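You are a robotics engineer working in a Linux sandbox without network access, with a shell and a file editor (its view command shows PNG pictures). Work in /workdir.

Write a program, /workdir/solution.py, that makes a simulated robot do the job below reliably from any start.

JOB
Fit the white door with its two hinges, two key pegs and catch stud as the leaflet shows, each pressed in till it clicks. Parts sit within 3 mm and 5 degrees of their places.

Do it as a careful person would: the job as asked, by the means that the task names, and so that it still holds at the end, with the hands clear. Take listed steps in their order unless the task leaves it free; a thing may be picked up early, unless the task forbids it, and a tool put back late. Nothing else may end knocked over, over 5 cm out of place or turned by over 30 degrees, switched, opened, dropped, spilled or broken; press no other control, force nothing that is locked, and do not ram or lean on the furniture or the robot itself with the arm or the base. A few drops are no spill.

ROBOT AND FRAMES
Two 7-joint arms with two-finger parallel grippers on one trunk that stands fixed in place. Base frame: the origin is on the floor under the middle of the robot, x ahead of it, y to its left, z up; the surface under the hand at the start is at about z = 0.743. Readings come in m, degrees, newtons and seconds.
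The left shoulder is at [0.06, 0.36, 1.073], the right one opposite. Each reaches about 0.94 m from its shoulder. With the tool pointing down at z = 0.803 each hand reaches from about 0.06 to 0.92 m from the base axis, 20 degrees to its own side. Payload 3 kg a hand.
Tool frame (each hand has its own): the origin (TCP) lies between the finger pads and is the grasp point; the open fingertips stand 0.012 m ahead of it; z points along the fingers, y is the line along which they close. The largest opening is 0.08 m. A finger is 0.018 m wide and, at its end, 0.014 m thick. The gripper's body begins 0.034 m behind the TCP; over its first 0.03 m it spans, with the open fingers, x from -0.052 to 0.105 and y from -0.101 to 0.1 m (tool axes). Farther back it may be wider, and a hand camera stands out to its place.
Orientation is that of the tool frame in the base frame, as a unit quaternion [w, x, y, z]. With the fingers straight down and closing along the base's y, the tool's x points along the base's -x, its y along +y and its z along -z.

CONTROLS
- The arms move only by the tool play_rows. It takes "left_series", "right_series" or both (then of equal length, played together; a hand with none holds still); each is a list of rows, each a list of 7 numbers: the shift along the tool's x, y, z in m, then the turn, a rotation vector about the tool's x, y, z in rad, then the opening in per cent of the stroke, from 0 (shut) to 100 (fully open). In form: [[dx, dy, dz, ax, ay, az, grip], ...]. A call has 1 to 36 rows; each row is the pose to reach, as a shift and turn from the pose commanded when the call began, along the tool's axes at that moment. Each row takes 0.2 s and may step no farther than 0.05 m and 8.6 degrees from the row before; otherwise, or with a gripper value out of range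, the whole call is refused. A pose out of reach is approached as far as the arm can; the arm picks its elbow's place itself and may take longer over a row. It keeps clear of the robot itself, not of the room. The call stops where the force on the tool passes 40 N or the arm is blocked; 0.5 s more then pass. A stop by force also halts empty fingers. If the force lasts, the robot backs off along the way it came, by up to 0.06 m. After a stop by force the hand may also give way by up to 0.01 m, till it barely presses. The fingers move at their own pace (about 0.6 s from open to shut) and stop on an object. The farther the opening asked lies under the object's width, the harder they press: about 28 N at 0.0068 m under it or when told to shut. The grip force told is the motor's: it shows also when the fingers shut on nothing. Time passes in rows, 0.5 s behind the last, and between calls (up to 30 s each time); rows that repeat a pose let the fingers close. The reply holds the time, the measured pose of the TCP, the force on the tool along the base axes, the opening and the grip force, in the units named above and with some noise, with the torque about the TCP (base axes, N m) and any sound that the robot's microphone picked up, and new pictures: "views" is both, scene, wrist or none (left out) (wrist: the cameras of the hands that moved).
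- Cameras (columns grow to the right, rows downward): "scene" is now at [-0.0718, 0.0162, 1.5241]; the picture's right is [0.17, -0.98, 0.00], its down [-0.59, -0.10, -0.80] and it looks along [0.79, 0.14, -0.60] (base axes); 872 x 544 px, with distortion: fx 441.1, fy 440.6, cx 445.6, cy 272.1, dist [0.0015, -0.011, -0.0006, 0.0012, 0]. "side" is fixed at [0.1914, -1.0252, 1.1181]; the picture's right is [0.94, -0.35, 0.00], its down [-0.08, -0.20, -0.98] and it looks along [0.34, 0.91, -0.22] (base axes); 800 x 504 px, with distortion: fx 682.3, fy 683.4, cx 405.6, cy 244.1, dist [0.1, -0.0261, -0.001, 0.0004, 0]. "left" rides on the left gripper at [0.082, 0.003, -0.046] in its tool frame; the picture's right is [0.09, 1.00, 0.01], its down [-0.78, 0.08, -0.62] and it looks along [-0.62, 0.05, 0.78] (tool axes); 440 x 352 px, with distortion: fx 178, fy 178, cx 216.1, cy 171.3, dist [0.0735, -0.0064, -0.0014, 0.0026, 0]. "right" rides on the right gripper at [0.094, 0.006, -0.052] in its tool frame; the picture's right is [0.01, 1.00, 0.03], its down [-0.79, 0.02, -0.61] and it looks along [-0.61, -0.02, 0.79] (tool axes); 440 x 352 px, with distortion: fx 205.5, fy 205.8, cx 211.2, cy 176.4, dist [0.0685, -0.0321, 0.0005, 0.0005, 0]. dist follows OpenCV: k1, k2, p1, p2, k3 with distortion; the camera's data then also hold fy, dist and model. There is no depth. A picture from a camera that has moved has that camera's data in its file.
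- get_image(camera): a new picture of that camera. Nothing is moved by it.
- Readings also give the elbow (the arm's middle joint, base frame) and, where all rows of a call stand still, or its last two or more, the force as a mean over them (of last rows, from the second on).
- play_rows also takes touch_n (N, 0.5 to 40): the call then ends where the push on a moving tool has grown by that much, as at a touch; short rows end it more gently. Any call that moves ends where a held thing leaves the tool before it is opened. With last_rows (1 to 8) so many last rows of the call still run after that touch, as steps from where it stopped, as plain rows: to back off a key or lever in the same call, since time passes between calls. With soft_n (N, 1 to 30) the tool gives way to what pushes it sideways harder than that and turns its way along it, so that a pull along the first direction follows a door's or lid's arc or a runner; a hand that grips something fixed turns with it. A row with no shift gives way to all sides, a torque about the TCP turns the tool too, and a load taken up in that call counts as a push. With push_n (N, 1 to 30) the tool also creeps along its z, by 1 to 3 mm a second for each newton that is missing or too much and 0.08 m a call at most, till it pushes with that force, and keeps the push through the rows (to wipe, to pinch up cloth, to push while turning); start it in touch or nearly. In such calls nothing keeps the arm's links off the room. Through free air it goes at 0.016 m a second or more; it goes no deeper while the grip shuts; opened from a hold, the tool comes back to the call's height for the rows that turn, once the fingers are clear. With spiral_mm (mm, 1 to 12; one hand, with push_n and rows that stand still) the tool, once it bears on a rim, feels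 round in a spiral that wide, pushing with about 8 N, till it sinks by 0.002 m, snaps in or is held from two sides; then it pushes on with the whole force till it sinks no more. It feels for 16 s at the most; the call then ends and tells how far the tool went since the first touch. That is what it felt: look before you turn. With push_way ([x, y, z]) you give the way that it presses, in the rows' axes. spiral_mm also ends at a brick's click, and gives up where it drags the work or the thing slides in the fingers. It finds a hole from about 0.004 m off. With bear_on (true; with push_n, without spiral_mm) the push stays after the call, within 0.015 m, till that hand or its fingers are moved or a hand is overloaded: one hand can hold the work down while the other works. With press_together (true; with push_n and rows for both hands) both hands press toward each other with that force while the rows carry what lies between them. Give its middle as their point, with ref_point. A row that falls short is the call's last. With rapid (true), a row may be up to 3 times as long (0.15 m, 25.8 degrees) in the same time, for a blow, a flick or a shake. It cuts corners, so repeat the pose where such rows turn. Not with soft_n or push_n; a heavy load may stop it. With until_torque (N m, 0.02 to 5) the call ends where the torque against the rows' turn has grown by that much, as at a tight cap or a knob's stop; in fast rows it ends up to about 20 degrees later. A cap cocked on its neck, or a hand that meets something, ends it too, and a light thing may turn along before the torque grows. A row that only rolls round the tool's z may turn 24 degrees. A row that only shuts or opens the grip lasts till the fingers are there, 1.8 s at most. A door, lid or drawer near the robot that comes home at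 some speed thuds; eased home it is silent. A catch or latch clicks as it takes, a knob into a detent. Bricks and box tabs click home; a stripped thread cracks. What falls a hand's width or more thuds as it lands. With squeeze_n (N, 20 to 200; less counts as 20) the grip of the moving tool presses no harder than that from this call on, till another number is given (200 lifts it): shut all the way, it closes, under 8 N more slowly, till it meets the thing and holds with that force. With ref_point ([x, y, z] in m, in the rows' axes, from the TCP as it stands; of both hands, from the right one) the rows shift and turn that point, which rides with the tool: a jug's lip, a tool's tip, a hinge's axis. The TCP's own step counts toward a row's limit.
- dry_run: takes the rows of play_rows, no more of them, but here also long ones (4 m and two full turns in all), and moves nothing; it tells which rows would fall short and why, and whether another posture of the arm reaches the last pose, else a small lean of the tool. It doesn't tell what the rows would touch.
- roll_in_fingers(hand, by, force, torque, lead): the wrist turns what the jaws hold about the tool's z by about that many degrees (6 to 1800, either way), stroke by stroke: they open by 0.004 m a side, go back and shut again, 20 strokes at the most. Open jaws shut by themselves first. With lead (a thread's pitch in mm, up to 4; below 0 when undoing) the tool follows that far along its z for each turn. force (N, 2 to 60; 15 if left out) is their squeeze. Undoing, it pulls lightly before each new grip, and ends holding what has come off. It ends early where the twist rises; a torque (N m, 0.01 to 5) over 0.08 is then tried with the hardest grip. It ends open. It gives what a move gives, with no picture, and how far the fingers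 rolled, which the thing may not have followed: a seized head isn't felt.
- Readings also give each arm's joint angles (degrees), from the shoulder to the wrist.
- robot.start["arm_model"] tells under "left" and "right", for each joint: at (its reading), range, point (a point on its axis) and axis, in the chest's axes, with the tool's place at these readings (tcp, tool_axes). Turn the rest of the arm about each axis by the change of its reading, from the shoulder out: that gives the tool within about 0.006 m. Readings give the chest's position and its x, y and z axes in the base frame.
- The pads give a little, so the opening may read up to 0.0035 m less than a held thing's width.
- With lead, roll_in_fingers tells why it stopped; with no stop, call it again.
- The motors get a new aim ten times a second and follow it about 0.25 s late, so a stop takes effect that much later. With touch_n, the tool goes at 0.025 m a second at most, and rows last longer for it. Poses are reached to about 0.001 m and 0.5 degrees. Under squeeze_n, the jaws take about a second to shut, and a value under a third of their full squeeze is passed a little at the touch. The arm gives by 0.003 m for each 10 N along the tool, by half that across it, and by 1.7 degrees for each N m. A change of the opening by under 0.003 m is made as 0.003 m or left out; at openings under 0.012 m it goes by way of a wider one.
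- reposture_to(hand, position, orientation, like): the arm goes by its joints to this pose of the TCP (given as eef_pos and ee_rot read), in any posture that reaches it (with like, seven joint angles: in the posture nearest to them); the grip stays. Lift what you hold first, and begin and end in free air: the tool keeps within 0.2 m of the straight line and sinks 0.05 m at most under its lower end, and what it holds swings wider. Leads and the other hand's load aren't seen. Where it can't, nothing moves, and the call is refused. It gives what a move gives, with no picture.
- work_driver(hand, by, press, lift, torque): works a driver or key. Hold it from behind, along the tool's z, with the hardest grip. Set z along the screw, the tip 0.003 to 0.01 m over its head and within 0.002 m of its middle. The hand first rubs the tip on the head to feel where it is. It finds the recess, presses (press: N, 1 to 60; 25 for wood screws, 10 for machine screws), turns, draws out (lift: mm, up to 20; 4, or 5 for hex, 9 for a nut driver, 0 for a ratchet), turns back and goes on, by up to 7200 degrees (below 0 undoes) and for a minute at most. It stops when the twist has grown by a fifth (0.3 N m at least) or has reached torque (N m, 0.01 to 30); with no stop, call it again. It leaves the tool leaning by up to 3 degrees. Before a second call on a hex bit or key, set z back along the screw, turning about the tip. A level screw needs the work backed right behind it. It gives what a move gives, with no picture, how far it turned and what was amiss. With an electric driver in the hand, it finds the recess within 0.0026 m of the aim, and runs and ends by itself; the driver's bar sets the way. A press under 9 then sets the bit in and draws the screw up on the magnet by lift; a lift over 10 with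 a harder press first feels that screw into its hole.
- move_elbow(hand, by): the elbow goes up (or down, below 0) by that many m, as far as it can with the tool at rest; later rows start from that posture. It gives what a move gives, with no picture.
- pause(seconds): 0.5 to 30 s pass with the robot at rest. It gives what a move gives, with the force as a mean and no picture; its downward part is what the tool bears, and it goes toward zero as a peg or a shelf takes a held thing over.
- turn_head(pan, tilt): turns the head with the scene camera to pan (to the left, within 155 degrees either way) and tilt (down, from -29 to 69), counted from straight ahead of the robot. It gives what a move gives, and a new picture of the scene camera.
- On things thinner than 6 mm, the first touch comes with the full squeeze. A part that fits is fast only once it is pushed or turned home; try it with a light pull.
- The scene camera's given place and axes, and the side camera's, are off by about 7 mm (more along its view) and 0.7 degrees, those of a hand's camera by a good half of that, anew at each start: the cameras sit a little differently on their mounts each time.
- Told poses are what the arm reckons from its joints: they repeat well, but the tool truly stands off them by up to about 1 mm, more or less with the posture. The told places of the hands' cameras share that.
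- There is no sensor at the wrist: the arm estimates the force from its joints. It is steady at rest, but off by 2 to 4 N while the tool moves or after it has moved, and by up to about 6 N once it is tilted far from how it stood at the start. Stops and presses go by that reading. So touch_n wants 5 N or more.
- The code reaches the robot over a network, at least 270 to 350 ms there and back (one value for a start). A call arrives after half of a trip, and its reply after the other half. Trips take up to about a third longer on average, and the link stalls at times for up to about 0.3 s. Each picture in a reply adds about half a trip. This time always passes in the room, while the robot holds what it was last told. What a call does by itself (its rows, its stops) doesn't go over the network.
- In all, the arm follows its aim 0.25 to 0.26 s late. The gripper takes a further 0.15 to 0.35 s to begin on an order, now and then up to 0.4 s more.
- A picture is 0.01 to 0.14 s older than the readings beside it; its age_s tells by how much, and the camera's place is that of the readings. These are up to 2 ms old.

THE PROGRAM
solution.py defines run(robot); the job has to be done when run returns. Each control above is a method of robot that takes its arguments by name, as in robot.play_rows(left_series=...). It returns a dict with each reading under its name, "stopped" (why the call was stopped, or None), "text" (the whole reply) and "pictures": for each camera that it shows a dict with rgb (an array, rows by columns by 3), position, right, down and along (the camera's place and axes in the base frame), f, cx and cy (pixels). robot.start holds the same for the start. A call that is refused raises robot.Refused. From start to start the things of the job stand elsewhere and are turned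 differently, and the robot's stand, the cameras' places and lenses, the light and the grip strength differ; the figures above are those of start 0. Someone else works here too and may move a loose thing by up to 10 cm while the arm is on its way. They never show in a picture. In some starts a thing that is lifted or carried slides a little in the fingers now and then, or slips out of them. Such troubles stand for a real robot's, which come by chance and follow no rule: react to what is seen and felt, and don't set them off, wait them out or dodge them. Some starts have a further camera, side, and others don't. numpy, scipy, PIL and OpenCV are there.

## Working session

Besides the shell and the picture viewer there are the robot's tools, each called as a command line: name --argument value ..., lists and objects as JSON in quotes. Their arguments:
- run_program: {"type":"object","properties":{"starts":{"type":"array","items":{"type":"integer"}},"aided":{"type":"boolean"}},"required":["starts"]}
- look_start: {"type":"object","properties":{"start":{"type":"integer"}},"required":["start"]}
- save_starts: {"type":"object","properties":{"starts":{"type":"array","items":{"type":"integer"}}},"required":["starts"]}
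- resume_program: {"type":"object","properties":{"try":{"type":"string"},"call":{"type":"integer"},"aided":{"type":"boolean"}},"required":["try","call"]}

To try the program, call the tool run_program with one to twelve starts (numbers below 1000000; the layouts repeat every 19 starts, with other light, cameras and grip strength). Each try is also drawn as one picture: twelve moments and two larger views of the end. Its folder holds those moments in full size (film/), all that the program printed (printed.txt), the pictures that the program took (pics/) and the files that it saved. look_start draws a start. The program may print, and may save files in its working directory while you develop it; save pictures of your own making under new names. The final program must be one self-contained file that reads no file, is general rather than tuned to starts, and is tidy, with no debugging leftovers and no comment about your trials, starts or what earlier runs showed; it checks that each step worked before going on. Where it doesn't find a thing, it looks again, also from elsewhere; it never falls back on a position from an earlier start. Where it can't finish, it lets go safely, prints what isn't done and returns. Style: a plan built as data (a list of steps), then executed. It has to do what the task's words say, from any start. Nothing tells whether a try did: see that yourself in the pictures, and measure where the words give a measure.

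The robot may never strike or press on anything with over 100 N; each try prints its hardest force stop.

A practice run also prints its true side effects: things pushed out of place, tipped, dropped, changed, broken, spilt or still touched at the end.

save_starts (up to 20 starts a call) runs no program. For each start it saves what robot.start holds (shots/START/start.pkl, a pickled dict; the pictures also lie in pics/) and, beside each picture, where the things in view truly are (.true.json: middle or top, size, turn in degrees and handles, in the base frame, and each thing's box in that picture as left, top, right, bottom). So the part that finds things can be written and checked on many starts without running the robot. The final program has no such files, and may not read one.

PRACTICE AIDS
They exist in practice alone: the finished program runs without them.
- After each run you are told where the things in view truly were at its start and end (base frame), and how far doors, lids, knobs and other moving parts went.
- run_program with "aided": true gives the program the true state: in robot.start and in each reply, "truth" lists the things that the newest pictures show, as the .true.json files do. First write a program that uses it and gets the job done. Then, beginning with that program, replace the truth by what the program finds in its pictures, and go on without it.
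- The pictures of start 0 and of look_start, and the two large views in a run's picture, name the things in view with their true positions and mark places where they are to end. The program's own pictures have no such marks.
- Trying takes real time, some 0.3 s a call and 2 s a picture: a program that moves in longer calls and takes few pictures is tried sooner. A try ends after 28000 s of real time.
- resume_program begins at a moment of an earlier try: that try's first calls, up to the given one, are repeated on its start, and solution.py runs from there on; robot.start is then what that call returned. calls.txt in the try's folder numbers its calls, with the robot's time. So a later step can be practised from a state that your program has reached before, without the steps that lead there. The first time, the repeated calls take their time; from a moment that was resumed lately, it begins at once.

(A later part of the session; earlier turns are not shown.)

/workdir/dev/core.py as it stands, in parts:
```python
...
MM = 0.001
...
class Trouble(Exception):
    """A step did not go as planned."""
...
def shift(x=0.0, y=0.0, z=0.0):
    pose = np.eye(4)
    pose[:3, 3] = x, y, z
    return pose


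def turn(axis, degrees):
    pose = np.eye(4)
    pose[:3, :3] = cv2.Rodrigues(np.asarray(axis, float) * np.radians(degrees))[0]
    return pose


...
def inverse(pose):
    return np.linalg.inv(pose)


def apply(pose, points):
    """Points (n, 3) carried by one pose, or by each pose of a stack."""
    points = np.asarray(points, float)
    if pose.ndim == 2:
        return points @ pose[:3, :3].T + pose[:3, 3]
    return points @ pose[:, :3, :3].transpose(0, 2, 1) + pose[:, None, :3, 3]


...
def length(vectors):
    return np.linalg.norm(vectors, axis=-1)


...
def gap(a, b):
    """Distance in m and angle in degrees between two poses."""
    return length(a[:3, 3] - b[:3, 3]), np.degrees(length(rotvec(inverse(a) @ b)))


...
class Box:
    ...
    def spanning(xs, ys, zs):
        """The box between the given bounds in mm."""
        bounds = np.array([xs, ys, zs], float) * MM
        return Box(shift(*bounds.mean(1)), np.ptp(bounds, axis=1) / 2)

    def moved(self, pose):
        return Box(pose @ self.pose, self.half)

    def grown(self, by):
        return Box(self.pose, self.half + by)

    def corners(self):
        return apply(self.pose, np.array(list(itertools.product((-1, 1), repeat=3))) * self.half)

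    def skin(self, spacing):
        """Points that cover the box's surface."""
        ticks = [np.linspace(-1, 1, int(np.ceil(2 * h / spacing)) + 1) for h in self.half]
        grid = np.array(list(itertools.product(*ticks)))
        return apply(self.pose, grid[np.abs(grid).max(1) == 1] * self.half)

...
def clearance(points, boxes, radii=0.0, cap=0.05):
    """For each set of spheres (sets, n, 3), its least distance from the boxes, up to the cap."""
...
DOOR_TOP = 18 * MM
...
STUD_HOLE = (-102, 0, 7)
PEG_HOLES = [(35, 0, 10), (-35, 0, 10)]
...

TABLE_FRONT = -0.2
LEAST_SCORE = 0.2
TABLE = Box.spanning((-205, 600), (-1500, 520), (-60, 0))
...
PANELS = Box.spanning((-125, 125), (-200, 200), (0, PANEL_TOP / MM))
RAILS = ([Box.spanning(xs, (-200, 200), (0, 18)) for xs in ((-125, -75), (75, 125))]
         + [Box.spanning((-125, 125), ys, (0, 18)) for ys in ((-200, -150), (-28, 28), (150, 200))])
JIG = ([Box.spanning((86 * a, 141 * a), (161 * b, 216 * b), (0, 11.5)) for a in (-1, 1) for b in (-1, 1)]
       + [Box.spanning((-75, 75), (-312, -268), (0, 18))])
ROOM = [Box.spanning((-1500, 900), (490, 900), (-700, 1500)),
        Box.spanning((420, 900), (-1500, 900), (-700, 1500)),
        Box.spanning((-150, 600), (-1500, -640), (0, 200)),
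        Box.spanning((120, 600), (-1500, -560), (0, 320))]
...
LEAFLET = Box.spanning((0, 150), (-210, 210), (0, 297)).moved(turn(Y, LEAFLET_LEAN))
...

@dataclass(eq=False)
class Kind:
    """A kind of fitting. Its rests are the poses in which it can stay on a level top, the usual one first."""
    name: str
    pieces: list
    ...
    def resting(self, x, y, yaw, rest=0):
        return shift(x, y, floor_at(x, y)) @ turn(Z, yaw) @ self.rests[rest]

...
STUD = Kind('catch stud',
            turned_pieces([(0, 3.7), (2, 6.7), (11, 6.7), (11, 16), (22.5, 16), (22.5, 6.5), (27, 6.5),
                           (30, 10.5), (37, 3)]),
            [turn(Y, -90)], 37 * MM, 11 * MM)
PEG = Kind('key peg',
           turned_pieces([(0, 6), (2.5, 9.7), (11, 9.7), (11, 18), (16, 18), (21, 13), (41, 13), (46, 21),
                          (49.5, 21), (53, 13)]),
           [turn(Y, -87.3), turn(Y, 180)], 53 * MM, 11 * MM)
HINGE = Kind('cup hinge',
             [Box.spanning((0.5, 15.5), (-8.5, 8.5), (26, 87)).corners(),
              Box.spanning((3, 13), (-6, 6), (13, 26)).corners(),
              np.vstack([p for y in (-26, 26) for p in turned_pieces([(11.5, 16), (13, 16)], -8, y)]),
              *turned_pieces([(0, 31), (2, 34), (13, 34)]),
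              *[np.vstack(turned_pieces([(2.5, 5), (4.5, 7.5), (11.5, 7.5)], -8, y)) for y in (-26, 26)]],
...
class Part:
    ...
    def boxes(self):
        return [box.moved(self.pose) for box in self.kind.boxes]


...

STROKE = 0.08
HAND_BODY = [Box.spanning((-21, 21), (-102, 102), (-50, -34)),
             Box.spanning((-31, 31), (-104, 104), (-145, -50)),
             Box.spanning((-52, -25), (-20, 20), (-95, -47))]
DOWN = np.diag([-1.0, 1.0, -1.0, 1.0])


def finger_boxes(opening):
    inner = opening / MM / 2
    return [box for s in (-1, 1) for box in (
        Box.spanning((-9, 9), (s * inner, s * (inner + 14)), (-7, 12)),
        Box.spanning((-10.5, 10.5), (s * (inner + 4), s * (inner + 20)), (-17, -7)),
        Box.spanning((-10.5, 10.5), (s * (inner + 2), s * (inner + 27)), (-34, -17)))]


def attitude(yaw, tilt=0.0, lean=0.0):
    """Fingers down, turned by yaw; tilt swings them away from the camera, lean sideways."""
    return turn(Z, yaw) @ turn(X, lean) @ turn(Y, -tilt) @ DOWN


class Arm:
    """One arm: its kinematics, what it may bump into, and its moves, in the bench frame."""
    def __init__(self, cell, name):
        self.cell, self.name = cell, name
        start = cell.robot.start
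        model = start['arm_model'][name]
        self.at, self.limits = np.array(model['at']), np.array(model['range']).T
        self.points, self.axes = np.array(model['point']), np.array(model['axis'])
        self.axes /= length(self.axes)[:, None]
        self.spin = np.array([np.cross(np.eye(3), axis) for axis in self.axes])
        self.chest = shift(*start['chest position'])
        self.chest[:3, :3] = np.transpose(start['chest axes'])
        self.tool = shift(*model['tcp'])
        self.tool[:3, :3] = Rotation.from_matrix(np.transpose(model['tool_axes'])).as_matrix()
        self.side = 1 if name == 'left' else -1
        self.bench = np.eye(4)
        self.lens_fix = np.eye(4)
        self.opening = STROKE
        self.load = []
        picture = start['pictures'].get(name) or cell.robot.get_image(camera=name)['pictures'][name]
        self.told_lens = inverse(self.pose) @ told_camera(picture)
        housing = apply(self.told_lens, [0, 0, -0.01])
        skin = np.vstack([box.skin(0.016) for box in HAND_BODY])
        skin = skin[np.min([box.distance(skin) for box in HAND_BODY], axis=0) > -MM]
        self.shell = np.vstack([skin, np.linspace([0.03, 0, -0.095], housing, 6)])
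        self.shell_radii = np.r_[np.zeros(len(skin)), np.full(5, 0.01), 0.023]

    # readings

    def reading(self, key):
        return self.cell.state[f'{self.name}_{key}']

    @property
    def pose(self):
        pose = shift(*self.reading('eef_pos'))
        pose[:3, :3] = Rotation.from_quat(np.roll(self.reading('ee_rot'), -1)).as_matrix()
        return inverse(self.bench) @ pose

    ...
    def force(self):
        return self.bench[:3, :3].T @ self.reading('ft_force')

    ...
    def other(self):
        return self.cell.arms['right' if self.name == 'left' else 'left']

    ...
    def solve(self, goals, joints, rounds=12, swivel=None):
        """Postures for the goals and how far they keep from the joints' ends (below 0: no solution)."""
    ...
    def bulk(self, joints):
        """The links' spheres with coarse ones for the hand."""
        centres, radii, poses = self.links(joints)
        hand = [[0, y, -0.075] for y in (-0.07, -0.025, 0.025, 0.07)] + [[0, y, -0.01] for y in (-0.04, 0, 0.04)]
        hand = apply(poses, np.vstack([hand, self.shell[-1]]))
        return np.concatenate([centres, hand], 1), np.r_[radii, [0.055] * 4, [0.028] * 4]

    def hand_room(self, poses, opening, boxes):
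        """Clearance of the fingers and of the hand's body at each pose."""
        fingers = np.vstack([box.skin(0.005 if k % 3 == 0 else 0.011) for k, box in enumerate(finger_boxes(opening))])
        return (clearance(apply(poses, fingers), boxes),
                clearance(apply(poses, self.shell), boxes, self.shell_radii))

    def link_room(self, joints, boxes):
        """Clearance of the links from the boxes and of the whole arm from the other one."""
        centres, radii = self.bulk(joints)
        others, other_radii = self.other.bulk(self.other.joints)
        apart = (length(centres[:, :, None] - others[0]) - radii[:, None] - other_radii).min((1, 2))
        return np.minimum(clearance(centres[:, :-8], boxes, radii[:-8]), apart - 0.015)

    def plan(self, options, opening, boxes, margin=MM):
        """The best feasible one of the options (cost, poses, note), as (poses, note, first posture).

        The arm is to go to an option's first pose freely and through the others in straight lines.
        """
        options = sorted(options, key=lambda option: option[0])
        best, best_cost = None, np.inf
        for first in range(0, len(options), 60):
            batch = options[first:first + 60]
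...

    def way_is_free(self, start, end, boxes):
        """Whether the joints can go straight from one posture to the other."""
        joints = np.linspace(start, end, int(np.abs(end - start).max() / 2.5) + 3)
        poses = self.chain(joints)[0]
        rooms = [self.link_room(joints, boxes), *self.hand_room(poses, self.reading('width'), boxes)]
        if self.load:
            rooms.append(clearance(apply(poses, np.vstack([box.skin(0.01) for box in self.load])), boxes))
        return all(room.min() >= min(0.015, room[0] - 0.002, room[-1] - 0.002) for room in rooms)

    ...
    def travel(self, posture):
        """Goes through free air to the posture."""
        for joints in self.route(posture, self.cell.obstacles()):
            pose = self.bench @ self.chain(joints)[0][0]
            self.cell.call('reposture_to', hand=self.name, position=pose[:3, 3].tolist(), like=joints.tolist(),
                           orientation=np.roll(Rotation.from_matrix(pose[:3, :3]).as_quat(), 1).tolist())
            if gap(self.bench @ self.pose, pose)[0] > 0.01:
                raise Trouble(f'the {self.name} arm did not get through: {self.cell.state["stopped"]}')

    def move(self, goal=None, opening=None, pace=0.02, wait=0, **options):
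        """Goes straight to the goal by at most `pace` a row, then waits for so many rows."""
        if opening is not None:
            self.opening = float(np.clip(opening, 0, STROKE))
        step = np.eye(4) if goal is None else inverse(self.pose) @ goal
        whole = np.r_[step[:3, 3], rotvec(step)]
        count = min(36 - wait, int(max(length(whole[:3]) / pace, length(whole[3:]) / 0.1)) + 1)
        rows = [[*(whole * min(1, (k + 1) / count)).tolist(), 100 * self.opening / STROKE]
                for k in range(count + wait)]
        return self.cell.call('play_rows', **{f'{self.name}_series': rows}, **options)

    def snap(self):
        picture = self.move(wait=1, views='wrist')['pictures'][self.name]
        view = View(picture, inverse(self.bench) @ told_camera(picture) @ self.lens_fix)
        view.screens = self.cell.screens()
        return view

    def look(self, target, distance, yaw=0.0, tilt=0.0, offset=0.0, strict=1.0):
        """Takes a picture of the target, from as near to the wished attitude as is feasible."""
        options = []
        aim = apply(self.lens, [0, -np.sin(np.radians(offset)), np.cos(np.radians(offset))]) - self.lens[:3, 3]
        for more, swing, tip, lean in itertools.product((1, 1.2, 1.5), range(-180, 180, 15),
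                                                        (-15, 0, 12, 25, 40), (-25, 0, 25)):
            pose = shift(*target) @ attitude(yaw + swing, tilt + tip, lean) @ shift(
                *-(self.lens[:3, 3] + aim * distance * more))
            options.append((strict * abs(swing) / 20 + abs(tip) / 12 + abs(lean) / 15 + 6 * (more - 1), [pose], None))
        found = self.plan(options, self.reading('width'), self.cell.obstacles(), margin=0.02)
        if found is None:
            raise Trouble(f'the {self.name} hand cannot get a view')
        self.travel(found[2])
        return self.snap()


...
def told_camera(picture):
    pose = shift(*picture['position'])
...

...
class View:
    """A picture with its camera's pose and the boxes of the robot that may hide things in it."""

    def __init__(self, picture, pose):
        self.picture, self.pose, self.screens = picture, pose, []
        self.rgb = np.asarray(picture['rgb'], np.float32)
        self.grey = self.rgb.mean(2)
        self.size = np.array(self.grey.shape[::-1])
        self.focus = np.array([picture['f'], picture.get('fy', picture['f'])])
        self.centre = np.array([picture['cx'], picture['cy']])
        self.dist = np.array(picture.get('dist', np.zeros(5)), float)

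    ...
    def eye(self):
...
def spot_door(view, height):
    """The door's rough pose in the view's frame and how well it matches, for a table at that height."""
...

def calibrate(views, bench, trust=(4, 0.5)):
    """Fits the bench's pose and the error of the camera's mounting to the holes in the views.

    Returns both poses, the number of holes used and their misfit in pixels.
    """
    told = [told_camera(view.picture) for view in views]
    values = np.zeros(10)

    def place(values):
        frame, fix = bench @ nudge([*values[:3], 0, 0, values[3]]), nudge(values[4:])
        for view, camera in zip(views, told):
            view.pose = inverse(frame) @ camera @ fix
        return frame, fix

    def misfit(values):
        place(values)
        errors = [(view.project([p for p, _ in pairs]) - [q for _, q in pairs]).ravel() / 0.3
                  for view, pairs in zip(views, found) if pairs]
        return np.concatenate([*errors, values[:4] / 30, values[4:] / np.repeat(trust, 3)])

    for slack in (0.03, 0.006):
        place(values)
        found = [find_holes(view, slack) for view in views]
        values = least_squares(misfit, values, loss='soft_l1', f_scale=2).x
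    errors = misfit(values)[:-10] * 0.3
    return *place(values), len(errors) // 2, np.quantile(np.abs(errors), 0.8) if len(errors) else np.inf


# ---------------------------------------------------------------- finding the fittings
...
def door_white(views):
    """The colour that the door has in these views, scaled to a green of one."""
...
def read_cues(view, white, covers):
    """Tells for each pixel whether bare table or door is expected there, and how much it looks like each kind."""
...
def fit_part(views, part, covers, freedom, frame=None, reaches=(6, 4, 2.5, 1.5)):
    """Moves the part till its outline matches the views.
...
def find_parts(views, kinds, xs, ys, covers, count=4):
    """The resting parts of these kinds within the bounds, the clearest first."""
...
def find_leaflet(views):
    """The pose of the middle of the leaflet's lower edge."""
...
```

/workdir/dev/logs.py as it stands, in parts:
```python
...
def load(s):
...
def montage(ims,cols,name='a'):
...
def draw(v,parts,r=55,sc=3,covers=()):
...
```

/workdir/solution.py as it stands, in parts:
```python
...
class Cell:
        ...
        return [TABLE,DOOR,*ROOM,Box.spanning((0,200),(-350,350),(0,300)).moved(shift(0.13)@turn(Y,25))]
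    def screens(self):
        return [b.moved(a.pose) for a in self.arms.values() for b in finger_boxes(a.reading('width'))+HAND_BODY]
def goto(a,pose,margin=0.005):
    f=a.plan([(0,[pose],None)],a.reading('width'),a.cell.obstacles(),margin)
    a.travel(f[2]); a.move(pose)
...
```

View /workdir/pics/a.png

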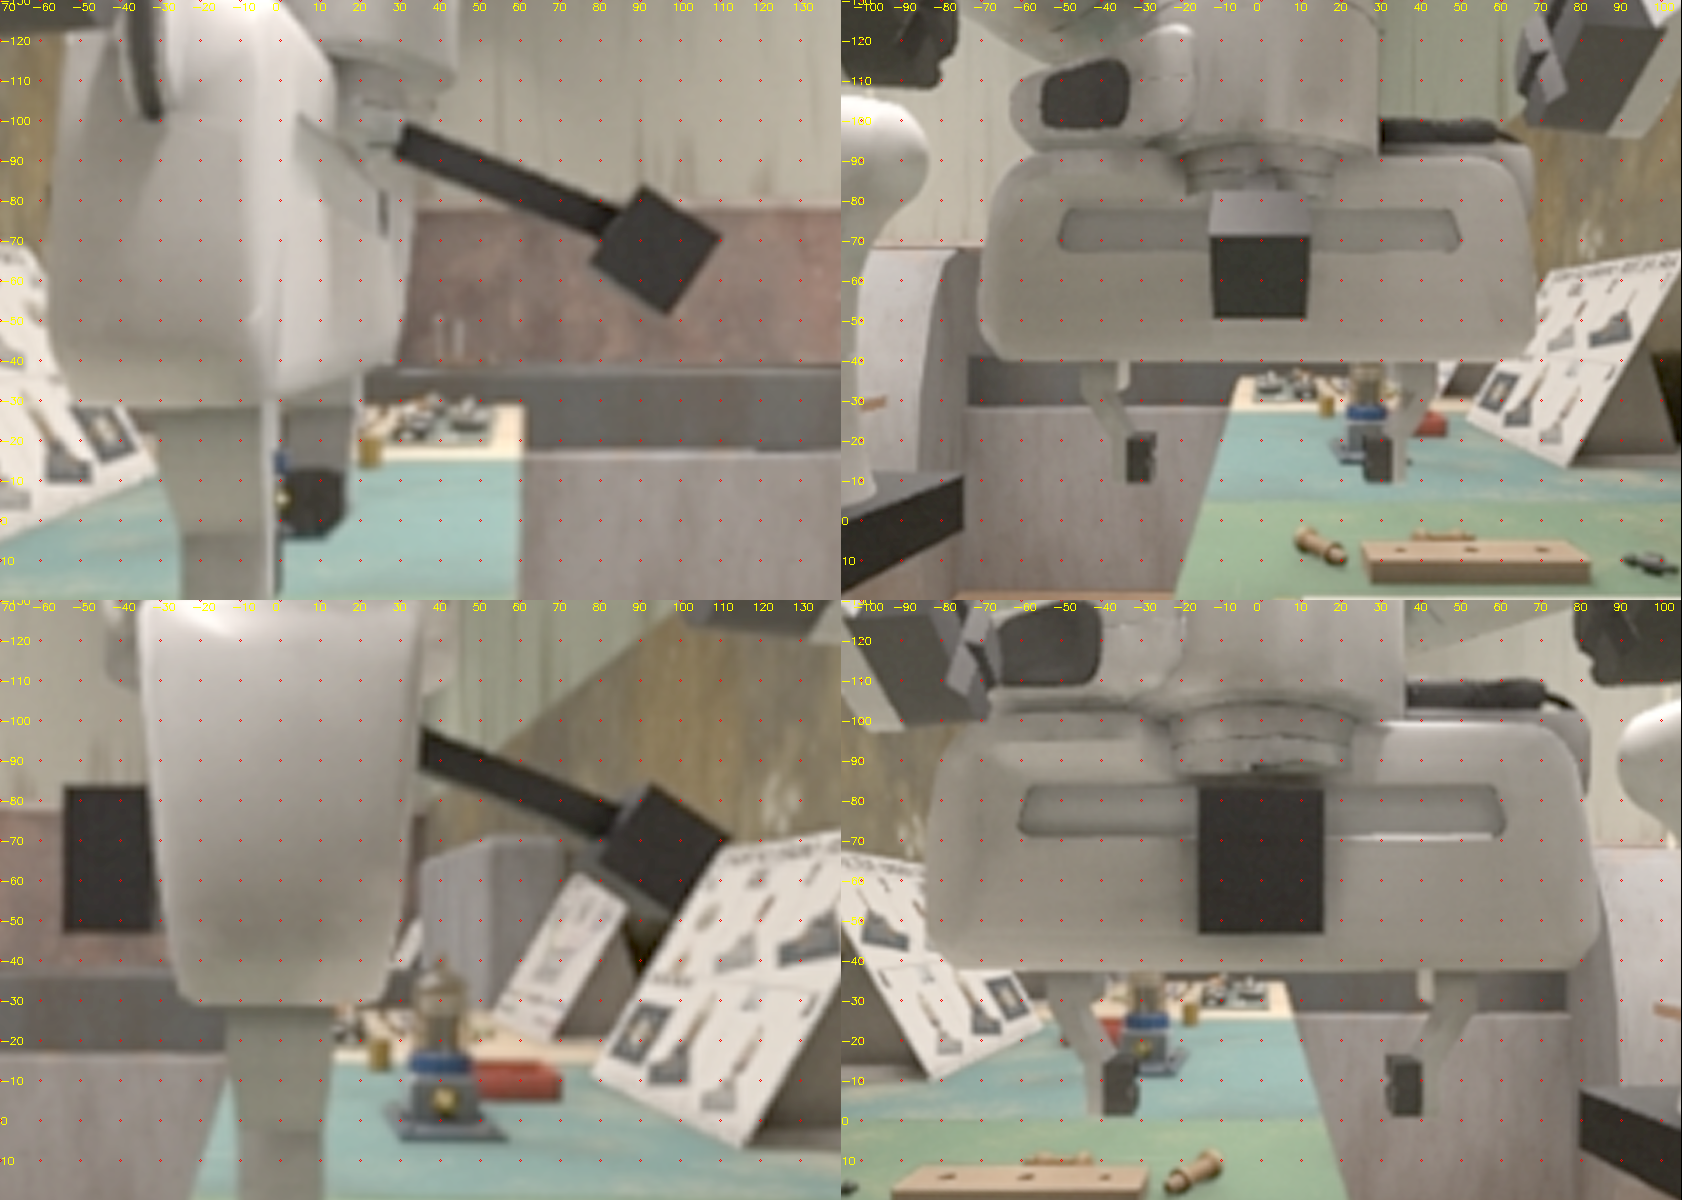

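```bash
cd /workdir && python - <<'EOF'
import re
p='src/c_arm.py'; s=open(p).read()
s=s.replace('''             Box.spanning((-52, -25), (-20, 20), (-95, -47))]
''','''             Box.spanning((-52, -25), (-17, 17), (-85, -47))]
HAND_CAMERA = [Box.spanning((-12, 12), (-13, 13), (-12, 12)).moved(shift(0.0935, 0, -0.0675) @ turn(Y, -35)),
               Box.spanning((0, 60), (-6, 6), (-5, 5)).moved(shift(0.03, 0, -0.095) @ turn(Y, -22))]
HAND_SKIN = np.vstack([box.skin(0.016) for box in HAND_BODY + HAND_CAMERA])
HAND_SKIN = HAND_SKIN[np.min([box.distance(HAND_SKIN) for box in HAND_BODY], axis=0) > -MM]
''')
a=s.index("        housing = apply(self.told_lens"); b=s.index("    # readings")
s=s[:a]+"        self.home = self.joints\n\n"+s[b:]
s=s.replace("hand = apply(poses, np.vstack([hand, self.shell[-1]]))","hand = apply(poses, np.vstack([hand, HAND_CAMERA[0].pose[:3, 3]]))")
s=s.replace('''        return (clearance(apply(poses, fingers), boxes),
                clearance(apply(poses, self.shell), boxes, self.shell_radii))''','''        return clearance(apply(poses, fingers), boxes, cap=0.03), clearance(apply(poses, HAND_SKIN), boxes, cap=0.03)''')
s=s.replace("self.other.bulk(self.other.joints)","self.other.bulk(self.other.joints if self.other.load else self.other.home)")
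a=s.index("    def plan(self"); b=s.index("    def way_is_free")
s=s[:a]+'''    def rate(self, ways, opening, boxes, margin):
        """How awkward each way (n, k, 4, 4) is, infinite if it can't be gone, and the posture to begin it in.

        The arm is to go to a way's first pose freely and through the others in straight lines.
        """
        costs, best = np.full(len(ways), np.inf), np.zeros((len(ways), 7))
        wrists = ways[..., :3, 3] - 0.207 * ways[..., :3, 2]
        chosen = np.flatnonzero((length(wrists - self.shoulder).max(1) < 0.81) & (wrists[..., 2].min(1) > 0.07))
        if len(chosen):
            fingers, body = (room.reshape(len(chosen), -1).min(1)
                             for room in self.hand_room(ways[chosen].reshape(-1, 4, 4), opening, boxes))
            clear = (fingers >= margin) & (body >= max(margin, 0.005))
            chosen, cramped = chosen[clear], 60 * np.maximum(0, 0.02 - body[clear])
        if not len(chosen):
            return costs, best
        swivels, ways = np.tile(SWIVELS, len(chosen)), np.repeat(ways[chosen], len(SWIVELS), axis=0)
        postures, room = self.solve(ways[:, 0], np.tile(EASY_POSTURE, (len(ways), 1)), 32, swivels)
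        joints, free = postures, self.link_room(postures, boxes)
        for k in range(1, ways.shape[1]):
            joints, more = self.solve(ways[:, k], joints, 8)
            room, free = np.minimum(room, more), np.minimum(free, self.link_room(joints, boxes))
        totals = 0.06 * np.maximum(0, 20 - room) + 40 * np.maximum(0, 0.045 - free) + 0.006 * np.abs(swivels)
        totals = np.where((room < 0) | (free < 0.012), np.inf, totals).reshape(len(chosen), -1)
        costs[chosen] = cramped + totals.min(1)
        best[chosen] = postures.reshape(len(chosen), -1, 7)[np.arange(len(chosen)), totals.argmin(1)]
        return costs, best

    def plan(self, options, opening, boxes, margin):
        """The best feasible one of the options (cost, way), as its way and first posture."""
        options = sorted(options, key=lambda option: option[0])
        best, best_cost = None, np.inf
        for first in range(0, len(options), 60):
            if options[first][0] + 0.5 > best_cost:
                break
            costs, ways = (np.array(column, float) for column in zip(*options[first:first + 60]))
            more, postures = self.rate(ways, opening, boxes, margin)
            costs += more + 0.003 * length(postures - self.joints)
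            if costs.min() < best_cost:
                best, best_cost = (ways[costs.argmin()], postures[costs.argmin()]), costs.min()
        if best is None:
            raise Trouble(f'the {self.name} hand cannot get there')
        return best

'''+s[b:]
s=s.replace('''DOWN = np.diag([-1.0, 1.0, -1.0, 1.0])
''','''DOWN = np.diag([-1.0, 1.0, -1.0, 1.0])
EASY_POSTURE = (15.0, 30.0, 0.0, 100.0, 0.0, 50.0, -45.0)
SWIVELS = (0.0, -30.0, 30.0, -60.0, 60.0)
''')
s=s.replace('''        """Goes through free air to the posture."""
''','''        """Goes through free air to the posture; the other arm, if it is idle, makes room first."""
        if not self.other.load and posture is not self.home:
            self.other.park()
''')
s=s.replace('''    def move(self, goal=None''','''    def park(self):
        if np.abs(self.joints - self.home).max() > 10:
            self.travel(self.home)

    def move(self, goal=None''')
s=s.replace("6 * (more - 1), [pose], None))","6 * (more - 1), [pose]))")
a=s.index("        found = self.plan(options, self.reading('width')")
s=s[:a]+'''        self.travel(self.plan(options, self.reading('width'), self.cell.obstacles(), 0.02)[1])
        return self.snap()
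'''
s=s.replace('''        view = View(picture, inverse(self.bench) @ told_camera(picture) @ self.lens_fix)
        view.screens = self.cell.screens()
        return view
''','''        return View(picture, inverse(self.bench) @ told_camera(picture) @ self.lens_fix,
                    self.screens() + self.other.screens() + [box.moved(self.other.pose) for box in HAND_CAMERA])
''')
s=s.replace('''    def hand_room(self''','''    def screens(self):
        return [box.grown(0.0015).moved(self.pose) for box in HAND_BODY + finger_boxes(self.reading('width'))]

    def hand_room(self''')
open(p,'w').write(s)

p='src/d_view.py'; s=open(p).read()
s=s.replace('''    def __init__(self, picture, pose):
        self.picture, self.pose, self.screens = picture, pose, []
''','''    def __init__(self, picture, pose, screens=()):
        self.picture, self.pose, self.screens = picture, pose, screens
''')
s=s.replace('''def calibrate(views, bench, trust=(4, 0.5)):''','''def calibrate(views, bench, trust=(4, 0.5), height_doubt=30):''')
s=s.replace('''values[:4] / 30, values[4:]''','''values[:4] / (30, 30, height_doubt, 30), values[4:]''')
s=s.replace('''    errors = misfit(values)[:-10] * 0.3
''','''    errors = misfit(values)[:-10] * 0.3
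    for view, was in zip(views, before):
        view.screens = [box.moved(view.pose @ inverse(was)) for box in view.screens]
''')
s=s.replace('''    told = [told_camera(view.picture) for view in views]
''','''    told, before = [told_camera(view.picture) for view in views], [view.pose for view in views]
''')
open(p,'w').write(s)
EOF
cat > src/f_cell.py <<'EOF'


# ---------------------------------------------------------------- the work cell

class Cell:
    """The robot's latest readings and what is known about the things on the bench."""

    def __init__(self, robot):
        self.robot, self.state = robot, robot.start
        self.arms = {name: Arm(self, name) for name in ('left', 'right')}
        self.leaflet = LEAFLET.grown(np.array([0.02, 0.15, 0])).moved(shift(0.16))
        self.unseen = [Box.spanning((-205, 300), (-500, 500), (0, 40))]
        self.loose, self.fitted = [], []

    def call(self, control, **arguments):
        try:
            self.state = getattr(self.robot, control)(**arguments)
        except self.robot.Refused as refusal:
            raise Trouble(f'{control} was refused: {refusal}') from refusal
        return self.state

    def obstacles(self, without=None):
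        parts = [box for part in self.loose + self.fitted if part is not without for box in part.boxes()]
        return [TABLE, PANELS, *RAILS, *JIG, *ROOM, self.leaflet, *self.unseen, *parts]

    def covers(self):
        """What stays put and may hide a loose part."""
        return [self.leaflet, *(box for part in self.fitted for box in part.boxes())]

    def study(self, arm, view):
        read_cues(view, arm.white, self.covers())
        return view


def find_door(cell):
    """Takes the arms out of the head's view and finds the door roughly."""
    for arm in cell.arms.values():
        arm.move(shift(0.36, 0.35 * arm.side - 0.05, 1.1) @ DOWN, pace=0.04)
        arm.home = arm.joints
    pan = cell.state['head pan, tilt'][0]
    for swing, tilt in ((0, 42), (-15, 36), (15, 48)):
        picture = cell.call('turn_head', pan=pan + swing, tilt=tilt)['pictures']['scene']
        view = View(picture, told_camera(picture))
        match, bench = spot_door(view, TABLE_HEIGHT)
        if match > 0.4:
            for arm in cell.arms.values():
                arm.bench = calibrate([view], bench, (7, 0.7), 8)[0]
            return
    raise Trouble('the door is not to be seen')


def measure_door(cell, name):
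    """Measures the door, and how the camera sits, with one hand: by the holes and by a touch."""
    arm = cell.arms[name]
    sights = [(0, 0, 0.3, 0, -10), (-0.03, 0, 0.17, 0, -10), (0.03, 0.05, 0.22, -70, 0),
              (-0.03, 0, 0.17, -150, 0), (-0.02, 0, 0.18, 60, 0), (0.06, 0.07, 0.2, 0, 10)]
    views = []
    for swing in (0, 25):
        views += [arm.look([x, y * arm.side, DOOR_TOP], distance, yaw * arm.side + swing, tilt, 10)
                  for x, y, distance, yaw, tilt in sights]
        bench, _, count, misfit = calibrate(views, arm.bench)
        if count >= 20 and misfit < 0.5:
            break
    else:
        raise Trouble(f"the {name} camera does not make out the door's holes")
    arm.bench, arm.white = bench, door_white(views)
    arm.move(opening=0)
    spots = [shift(-0.1, 0.06 * arm.side, DOOR_TOP + FINGERTIP) @ attitude(0)]
    way, posture = arm.plan([(0, [shift(z=0.04) @ spot, spot]) for spot in spots], 0, ROOM, 0)
    arm.travel(posture)
    arm.move(shift(z=0.007) @ way[1], touch_n=TOUCH)
    if not arm.move(shift(z=-0.007) @ way[1], pace=MM, touch_n=TOUCH)['stopped']:
        raise Trouble('the door is not felt where it is seen')
    rise = arm.pose[2, 3] - way[1][2, 3]
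    arm.move(way[0])
    arm.move(opening=STROKE)
    if abs(rise) < 0.005:
        arm.bench, arm.lens_fix = calibrate(views, bench @ shift(z=rise), height_doubt=0.15)[:2]
    if not hasattr(arm.other, 'white'):
        arm.other.bench = arm.bench
    arm.views = views
    print(name, count, misfit, rise, arm.bench[:3, 3] - bench[:3, 3])


def survey(cell):
    """Looks the whole bench over for the fittings that are still loose."""
    views = {}
    for arm in cell.arms.values():
        views[arm] = [arm.look([x, 0.3 * arm.side, 0], 0.26, yaw * arm.side, -15, 10)
                      for x, yaw in ((-0.08, 0), (0.1, 0), (0, 50), (0, -50))]
        views[arm].append(arm.look([0.12, 0.08 * arm.side, 0], 0.26, 0, 0, 10))
    every = [view for some in views.values() for view in some]
    cell.leaflet = LEAFLET.moved(find_leaflet(every))
    for arm, some in views.items():
        for view in some:
            cell.study(arm, view)
    found = find_parts(every, list(COUNTS), (-0.21, 0.3), (-0.5, 0.5), cell.covers() + JIG + RAILS, 6)
    cell.loose = []
    for kind, count in COUNTS.items():
        missing = count - sum(part.kind is kind for part in cell.fitted)
        cell.loose += [part for part in found if part.kind is kind][:missing]
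    cell.unseen = []
    print([(p.kind.name, p.rest, round(p.score, 2)) for p in found])
EOF
cat > src/g_grips.py <<'EOF'


# ---------------------------------------------------------------- grips

@dataclass(eq=False)
class Grip:
    """The tool's pose in a part's frame, and the part's width between the pads."""
    tool: np.ndarray
    width: float
    cost: float = 0.0


def side_grip(kind, x, z, slant, flip, roll=0.0):
    """A tool pose with the pads' middle at (x, z) mm, or as near as the floor under the lying part allows.

    The fingers come from the part's free end at a slant of 0, and from its upper side at 90.
    """
    tool = shift(x * MM, 0, z * MM) @ turn(Z, roll) @ turn(Y, slant) @ DOWN @ turn(Z, flip) @ shift(z=-PAD_MIDDLE)
    tips = np.vstack([box.corners() for box in finger_boxes(0.028)[::3]])
    lowest = apply(kind.rests[0] @ tool, tips)[:, 2].min()
    return shift(x=max(0, FLOOR_GAP - lowest)) @ tool
EOF
python - <<'EOF'
p='/workdir/src/b_kit.py'; s=open(p).read()
s=s.replace("TABLE_FRONT = -0.2\n","TABLE_HEIGHT = 0.743\nTABLE_FRONT = -0.2\n")
s=s.replace('''

@dataclass(eq=False)
class Part''','''COUNTS = {STUD: 1, PEG: 2, HINGE: 2}


@dataclass(eq=False)
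class Part''')
open(p,'w').write(s)
p='/workdir/src/c_arm.py'; s=open(p).read()
s=s.replace("STROKE = 0.08\n","STROKE = 0.08\nFINGERTIP = 12 * MM\nPAD_MIDDLE = 3 * MM\nFLOOR_GAP = 1.3 * MM\nTOUCH = 7\n")
open(p,'w').write(s)
EOF
cat > dev/ex5.py <<'EOF'

import pickle
def brief(r):
    keys=('clock','left_','right_','chest','head pan','left joints','right joints')
    return ' | '.join(l for l in r['text'].split('\n') if not l.startswith(keys))
def st(tag,a,r):
    print(tag,(a.pose[:3,3]/MM).round(1),'F',a.force.round(1),'w',a.reading('width'),a.reading('gripper_force'),brief(r))
def truth(c,a,kind,near,frame=np.eye(4)):
    t=[x for x in c.state.get('truth',[]) if x['name']==kind.name]
    if not t: return None
    x=min(t,key=lambda x:length(apply(inverse(a.bench),x['centre'])-near))
    return (apply(inverse(a.bench@frame),x['centre'])/MM).round(1),x['tilt'],x['yaw']
def run(robot):
    np.set_printoptions(suppress=True)
    c=Cell(robot); L,R=c.arms['left'],c.arms['right']
    find_door(c); measure_door(c,'right'); measure_door(c,'left'); survey(c)
    log=[]
    def snap(a,tag,part):
        v=c.study(a,a.snap()); log.append((tag,v.picture,v.pose,[(b.pose,b.half) for b in v.screens],a.white,part.kind.name,part.pose,R.pose)); pickle.dump(log,open('log.pkl','wb')); return v
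    for kind,z,w,hole in((STUD,20,16,STUD_HOLE),(PEG,30,13,PEG_HOLES[0])):
        a=R
        part=max([p for p in c.loose if p.kind is kind],key=lambda p:min(b.distance(p.middle) for b in JIG))
        def pick(part,gs):
            way,post=a.plan([(0,[shift(z=0.045)@part.pose@g,part.pose@g]) for g in gs],(w+12)*MM,c.obstacles(part),0.0005)
            a.move(opening=(w+12)*MM); a.travel(post)
            v=snap(a,'hover',part); f=fit_part([v],part,c.covers()+JIG+RAILS,(10,10,0,0,0,25))
            print('refit',f.score,((f.middle-part.middle)/MM).round(1),gap(f.pose,part.pose)[1],(f.middle/MM).round(1),truth(c,a,kind,f.middle))
            g=inverse(part.pose)@way[1]
            st('down',a,a.move(f.pose@g,pace=0.005,touch_n=7))
            st('shut',a,a.move(opening=0,wait=2))
            g=inverse(f.pose)@a.pose
            st('up',a,a.move(way[0],pace=0.01))
            c.loose.remove(part); a.load=[b.moved(inverse(g)) for b in kind.boxes]
            held=Part(kind,a.pose@inverse(g)); snap(a,'held',held); print('in part frame',truth(c,a,kind,held.middle,held.pose),kind.middle)
            return g
        g=pick(part,[side_grip(kind,0,17 if kind is STUD else 31,s,f) for f in(0,180) for s in (90,)])
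        stage=Part(kind,kind.resting(-0.1,-0.08,20))
        way,post=a.plan([(0,[shift(z=0.04)@stage.pose@g,stage.pose@g])],(w+12)*MM,c.obstacles(),-0.001)
        a.travel(post)
        st('lower',a,a.move(shift(z=0.003)@way[1],pace=0.005,touch_n=7))
        st('set',a,a.move(shift(z=-0.002)@way[1],pace=0.001,touch_n=5))
        st('open',a,a.move(opening=(w+12)*MM,wait=3))
        a.load=[]; c.loose.append(stage)
        a.move(way[0],pace=0.01); snap(a,'staged',stage); print('staged',truth(c,a,kind,stage.middle))
        g=pick(stage,[side_grip(kind,0,z,35,180)])
        seat=kind.seat(hole)
        way,post=a.plan([(0,[shift(z=0.035)@seat@turn(Z,y)@g,shift(z=0.004)@seat@turn(Z,y)@g]) for y in range(0,360,15)],(w+8)*MM,c.obstacles(),-0.001)
        a.travel(post); home=shift(z=-0.004)@way[1]
        print('home',(home[:3,3]/MM).round(1))
        st('near',a,a.move(shift(z=0.016)@home,pace=0.005,touch_n=7))
        held=Part(kind,a.pose@inverse(g)); v=snap(a,'over',held); print('over',truth(c,a,kind,held.middle),(held.middle/MM).round(1))
        try:
            L.look(apply(seat,[0,0,0.02]),0.17,0,0); snap(L,'side',held); L.park()
        except Trouble as e: print(e)
        st('in',a,a.move(home,pace=0.001,touch_n=6))
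        st('spiral',a,a.move(wait=10,push_n=28,spiral_mm=4,push_way=(-a.pose[2,:3]).tolist()))
        snap(a,'pushed',Part(kind,a.pose@inverse(g))); print(truth(c,a,kind,held.middle))
        st('open',a,a.move(opening=(w+12)*MM,wait=3)); a.load=[]
        a.move(shift(z=0.05)@home,pace=0.01); snap(a,'left',Part(kind,seat)); print(truth(c,a,kind,held.middle))
        c.fitted.append(Part(kind,seat))
    R.park()
EOF
cat src/[a-g]_*.py dev/ex5.py > solution.py; cat src/[a-g]_*.py > dev/core.py; cd dev; python -c "
from core import *
np.set_printoptions(suppress=True,precision=4)
print(HAND_CAMERA[0].corners()[:, [0,2]]); print(HAND_CAMERA[1].corners()[::2, [0,2]]); print(len(HAND_SKIN))
for f in (0,180): g=side_grip(STUD,0,20,35,f); print(g, apply(g,[0.09,0,-0.05]))
"
```

```text
[[ 0.0906 -0.0842]
 [ 0.0768 -0.0646]
 [ 0.0906 -0.0842]
 [ 0.0768 -0.0646]
 [ 0.1102 -0.0704]
 [ 0.0964 -0.0508]
 [ 0.1102 -0.0704]
 [ 0.0964 -0.0508]]
[[ 0.0319 -0.0996]
 [ 0.0319 -0.0996]
 [ 0.0875 -0.0772]
 [ 0.0875 -0.0772]]
492
[[-0.8192  0.     -0.5736  0.0076]
 [ 0.      1.      0.      0.    ]
 [ 0.5736  0.     -0.8192  0.0225]
 [ 0.      0.      0.      1.    ]] [-0.0375  0.      0.115 ]
[[ 0.8192  0.     -0.5736  0.0076]
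 [ 0.     -1.      0.      0.    ]
 [-0.5736 -0.     -0.8192  0.0225]
 [ 0.      0.      0.      1.    ]] [0.11   0.     0.0118]
```

run_program --starts '[3]' --aided true

```text
start 3: the program ran to its end; ended at 298 s after 132 calls; force stops 1, the hardest at 40 N; side effects: none; picture: runs/010_start3/film.png
truly, at the start (base frame, m): catch stud middle [0.807, -0.268, 0.744], turned -89.0 degrees; key peg middle [0.669, -0.297, 0.746], turned -107.0 degrees; key peg middle [0.577, -0.266, 0.746], turned 131.0 degrees; cup hinge middle [0.765, 0.354, 0.746], turned -36.0 degrees; cup hinge middle [0.883, 0.273, 0.746], turned -116.0 degrees; key cupboard door middle [0.723, 0.037, 0.745], turned -98.0 degrees
truly, at the end (base frame, m): catch stud middle [0.622, 0.05, 0.763], turned -127.0 degrees; key peg middle [0.669, -0.297, 0.746], turned -107.0 degrees; key peg middle [0.757, 0.031, 0.769], turned -126.0 degrees; cup hinge middle [0.765, 0.354, 0.746], turned -36.0 degrees; cup hinge middle [0.883, 0.273, 0.746], turned -116.0 degrees
2 -1.3] w 0.0277 0.1 stops so far: 1, the hardest at 40 N
(array([-101.7,   -1.3,   26.2]), 0, -127.0)
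refit 0.7232181365547641 [ 0.4 -0.5  0. ] 0.9704991609678894 [-102.1 -320.     9. ] (array([-102.3, -320.5,    9.2]), 87, 131.0)
down [-104.4 -323.1   12.5] F [-1.8  1.3 -0.7] w 0.0246 0.0 stops so far: 1, the hardest at 40 N
shut [-104.5 -323.2   12.4] F [-1.8  1.2 -0.5] w 0.0115 27.3 stops so far: 1, the hardest at 40 N
up [-105.  -323.3   58.6] F [-0.1  0.2 -2.7] w 0.0115 28.5 stops so far: 1, the hardest at 40 N
in part frame (array([ 0. , -0.5, 26.7]), 88, 131.0) [0.     0.     0.0265]
lower [-104.   -81.    34.4] F [ 0.7 -0.3  1.1] w 0.0115 27.6 stops so far: 1, the hardest at 40 N
set [-104.1  -80.9   30.5] F [-1.4 -0.7  0.9] w 0.0115 28.0 stops so far: 1, the hardest at 40 N | stopped in row 6 (right hand): the force on the tool changed by as much as was asked; the commanded pose now lies on the row's line, as far along as the tool got
open [-104.1  -80.8   30.5] F [-0.8 -0.1 -0.4] w 0.0255 0.0 stops so far: 1, the hardest at 40 N
staged (array([-99.7, -79.8,  27.2]), 87, 93.0)
refit 0.7483577530953824 [-0.2  0.5  0. ] 0.18679381527403502 [-100.2  -79.5   27.7] (array([-99.7, -79.8,  27.2]), 87, 93.0)
down [-104.8  -81.7   34. ] F [-1.5  1.  -0.1] w 0.0255 0.0 stops so far: 1, the hardest at 40 N
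shut [-104.8  -81.8   33.9] F [-1.8  0.7 -0.2] w 0.012 27.9 stops so far: 1, the hardest at 40 N
up [-106.1  -82.3   78.2] F [-1.1 -0.4 -2.7] w 0.012 28.1 stops so far: 1, the hardest at 40 N
in part frame (array([-0.8, -1. , 26.8]), 87, 93.0) [0.     0.     0.0265]
home [30.4 -3.8 38.8]
near [30.2 -4.  55.1] F [-1.4 -0.5 -0.3] w 0.012 27.9 stops so far: 1, the hardest at 40 N
over (array([35.4,  0.8, 50.2]), 0, -126.0) [34.8 -0.2 49.8]
in [30.4 -3.2 49.2] F [-2.1  0.7  0.5] w 0.012 28.0 stops so far: 1, the hardest at 40 N | stopped in row 10 (right hand): the force on the tool changed by as much as was asked; the commanded pose now lies on the row's line, as far along as the tool got
spiral [30.2 -5.8 37.3] F [-4.2  0.2  1. ] w 0.012 27.9 the right tool went since the first touch: [-0.0009, -0.0027, -0.0122] | heard: snap | stops so far: 1, the hardest at 40 N | stopped in row 11 (right hand): it sank and bears again, or is held from two sides; the commanded pose is now the measured one
(array([34.7, -1.3, 32.2]), 0, -126.0)
open [31.  -5.6 36.3] F [-1.7 -0.7 -0.5] w 0.0252 0.1 stops so far: 1, the hardest at 40 N
(array([34.7, -1.3, 32.2]), 0, -126.0)
```

```bash
cd /workdir && cat runs/010_start3/printed.txt
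```

```text
right 44 0.11998594293651196 0.0008924512928430127 [-0.00002322  0.00000643  0.00087304]
left 37 0.13775241934326346 0.0009672682475036186 [0.00002557 0.00000286 0.00089701]
[('catch stud', 0, np.float64(0.84)), ('key peg', 0, np.float64(0.74)), ('key peg', 0, np.float64(0.69)), ('cup hinge', 0, np.float64(0.57)), ('cup hinge', 0, np.float64(0.54)), ('catch stud', 0, np.float64(0.33)), ('catch stud', 0, np.float64(0.27)), ('catch stud', 0, np.float64(0.24))]
refit 0.8052639309337822 [-0.2 -0.2  0. ] 0.6883182167956183 [ 125.6 -290.2    8.1] (array([ 125.8, -290.5,    7.2]), 90, -89.0)
down [ 127.2 -288.9   13.4] F [-0.9  0.3 -1.2] w 0.0283 0.2 
shut [ 127.1 -289.    13.3] F [-0.9  0.3 -1.2] w 0.0146 28.4 
up [ 126.4 -289.4   58.2] F [-0.2  0.7 -1.3] w 0.0146 28.2 
in part frame (array([-0.8, -0.5, 17.8]), 90, 129.0) [0.     0.     0.0185]
lower [-98.2 -79.5  33.7] F [-1.   1.3  0.2] w 0.0146 27.9 
set [-98.3 -79.9  31.4] F [-1.2  1.1  0.8] w 0.0146 27.9 stopped in row 5 (right hand): the force on the tool changed by as much as was asked; the commanded pose now lies on the row's line, as far along as the tool got
open [-98.3 -79.9  31.4] F [-1.2  1.1  0.6] w 0.0277 0.1 
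staged (array([-101.4,  -75. ,   25.2]), 90, 102.0)
refit 0.5478448455236726 [-2.   5.6  0. ] 0.619485293519102 [-102.   -74.4   26. ] (array([-101.4,  -75. ,   25.2]), 90, 102.0)
down [-105.9  -75.6   33.6] F [-2.3 -1.   0.5] w 0.0277 0.1 
shut [-105.8  -75.8   33.6] F [-2.3 -1.   0.4] w 0.0146 28.2 
up [-103.9  -81.6   78.6] F [-2.8  0.9 -2.7] w 0.0146 28.4 
in part frame (array([-0.8, -0.6, 18.3]), 91, 103.0) [0.     0.     0.0185]
home [-109.3   -2.1   29.6]
near [-109.    -2.7   46.4] F [-1.9  0.9 -0.4] w 0.0146 27.7 
over (array([-101.7,   -1.3,   42.2]), 0, -128.0) [-101.7   -0.7   42.3]
in [-109.6   -2.3   33. ] F [-2.2  0.6  0.3] w 0.0146 27.6 stopped in row 17 (right hand): the force on the tool changed by as much as was asked; the commanded pose now lies on the row's line, as far along as the tool got
spiral [-109.1   -3.6   32.9] F [-1.8  0.6 -1.5] w 0.0146 28.5 the right tool went since the first touch: [0.0002, -0.0014, 0.0001] | stops so far: 1, the hardest at 40 N | stopped in row 11 (right hand): the force on the tool passed its limit at 40 N (the readings are from after the stop); the commanded pose is now the measured one
(array([-100.7,   -1.2,   28.2]), 1, -127.0)
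open [-109.1   -3.6   33.1] F [-1.9  0.2 -1.3] w 0.0277 0.1 stops so far: 1, the hardest at 40 N
(array([-101.7,   -1.3,   26.2]), 0, -127.0)
refit 0.7232181365547641 [ 0.4 -0.5  0. ] 0.9704991609678894 [-102.1 -320.     9. ] (array([-102.3, -320.5,    9.2]), 87, 131.0)
down [-104.4 -323.1   12.5] F [-1.8  1.3 -0.7] w 0.0246 0.0 stops so far: 1, the hardest at 40 N
shut [-104.5 -323.2   12.4] F [-1.8  1.2 -0.5] w 0.0115 27.3 stops so far: 1, the hardest at 40 N
up [-105.  -323.3   58.6] F [-0.1  0.2 -2.7] w 0.0115 28.5 stops so far: 1, the hardest at 40 N
in part frame (array([ 0. , -0.5, 26.7]), 88, 131.0) [0.     0.     0.0265]
lower [-104.   -81.    34.4] F [ 0.7 -0.3  1.1] w 0.0115 27.6 stops so far: 1, the hardest at 40 N
set [-104.1  -80.9   30.5] F [-1.4 -0.7  0.9] w 0.0115 28.0 stops so far: 1, the hardest at 40 N | stopped in row 6 (right hand): the force on the tool changed by as much as was asked; the commanded pose now lies on the row's line, as far along as the tool got
open [-104.1  -80.8   30.5] F [-0.8 -0.1 -0.4] w 0.0255 0.0 stops so far: 1, the hardest at 40 N
staged (array([-99.7, -79.8,  27.2]), 87, 93.0)
refit 0.7483577530953824 [-0.2  0.5  0. ] 0.18679381527403502 [-100.2  -79.5   27.7] (array([-99.7, -79.8,  27.2]), 87, 93.0)
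down [-104.8  -81.7   34. ] F [-1.5  1.  -0.1] w 0.0255 0.0 stops so far: 1, the hardest at 40 N
shut [-104.8  -81.8   33.9] F [-1.8  0.7 -0.2] w 0.012 27.9 stops so far: 1, the hardest at 40 N
up [-106.1  -82.3   78.2] F [-1.1 -0.4 -2.7] w 0.012 28.1 stops so far: 1, the hardest at 40 N
in part frame (array([-0.8, -1. , 26.8]), 87, 93.0) [0.     0.     0.0265]
home [30.4 -3.8 38.8]
near [30.2 -4.  55.1] F [-1.4 -0.5 -0.3] w 0.012 27.9 stops so far: 1, the hardest at 40 N
over (array([35.4,  0.8, 50.2]), 0, -126.0) [34.8 -0.2 49.8]
in [30.4 -3.2 49.2] F [-2.1  0.7  0.5] w 0.012 28.0 stops so far: 1, the hardest at 40 N | stopped in row 10 (right hand): the force on the tool changed by as much as was asked; the commanded pose now lies on the row's line, as far along as the tool got
spiral [30.2 -5.8 37.3] F [-4.2  0.2  1. ] w 0.012 27.9 the right tool went since the first touch: [-0.0009, -0.0027, -0.0122] | heard: snap | stops so far: 1, the hardest at 40 N | stopped in row 11 (right hand): it sank and bears again, or is held from two sides; the commanded pose is now the measured one
(array([34.7, -1.3, 32.2]), 0, -126.0)
open [31.  -5.6 36.3] F [-1.7 -0.7 -0.5] w 0.0252 0.1 stops so far: 1, the hardest at 40 N
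(array([34.7, -1.3, 32.2]), 0, -126.0)
```

```bash
cd /workdir && grep -E "^(left|right) \[" runs/009_start3/printed.txt; cd dev; cat > t2.py <<'EOF'
from logs import *
import sys
K={k.name:k for k in COUNTS}
log=pickle.load(open(f'/workdir/runs/{sys.argv[1]}/log.pkl','rb'))
ims=[]
for tag,pic,pose,sc,white,kn,pp,R in log:
    v=View(pic,pose,[Box(*b) for b in sc]); im=draw(v,[Part(K[kn],pp)],int(sys.argv[2]),int(sys.argv[3])); cv2.putText(im,tag,(5,15),0,0.5,(0,255,255)); ims.append(im)
montage(ims,6)
EOF
python t2.py 010_start3 55 3
```

```text
left [0.723  0.0373 0.7365] -8.05 39 0.16
right [0.7228 0.0371 0.7373] -7.92 46 0.12
```

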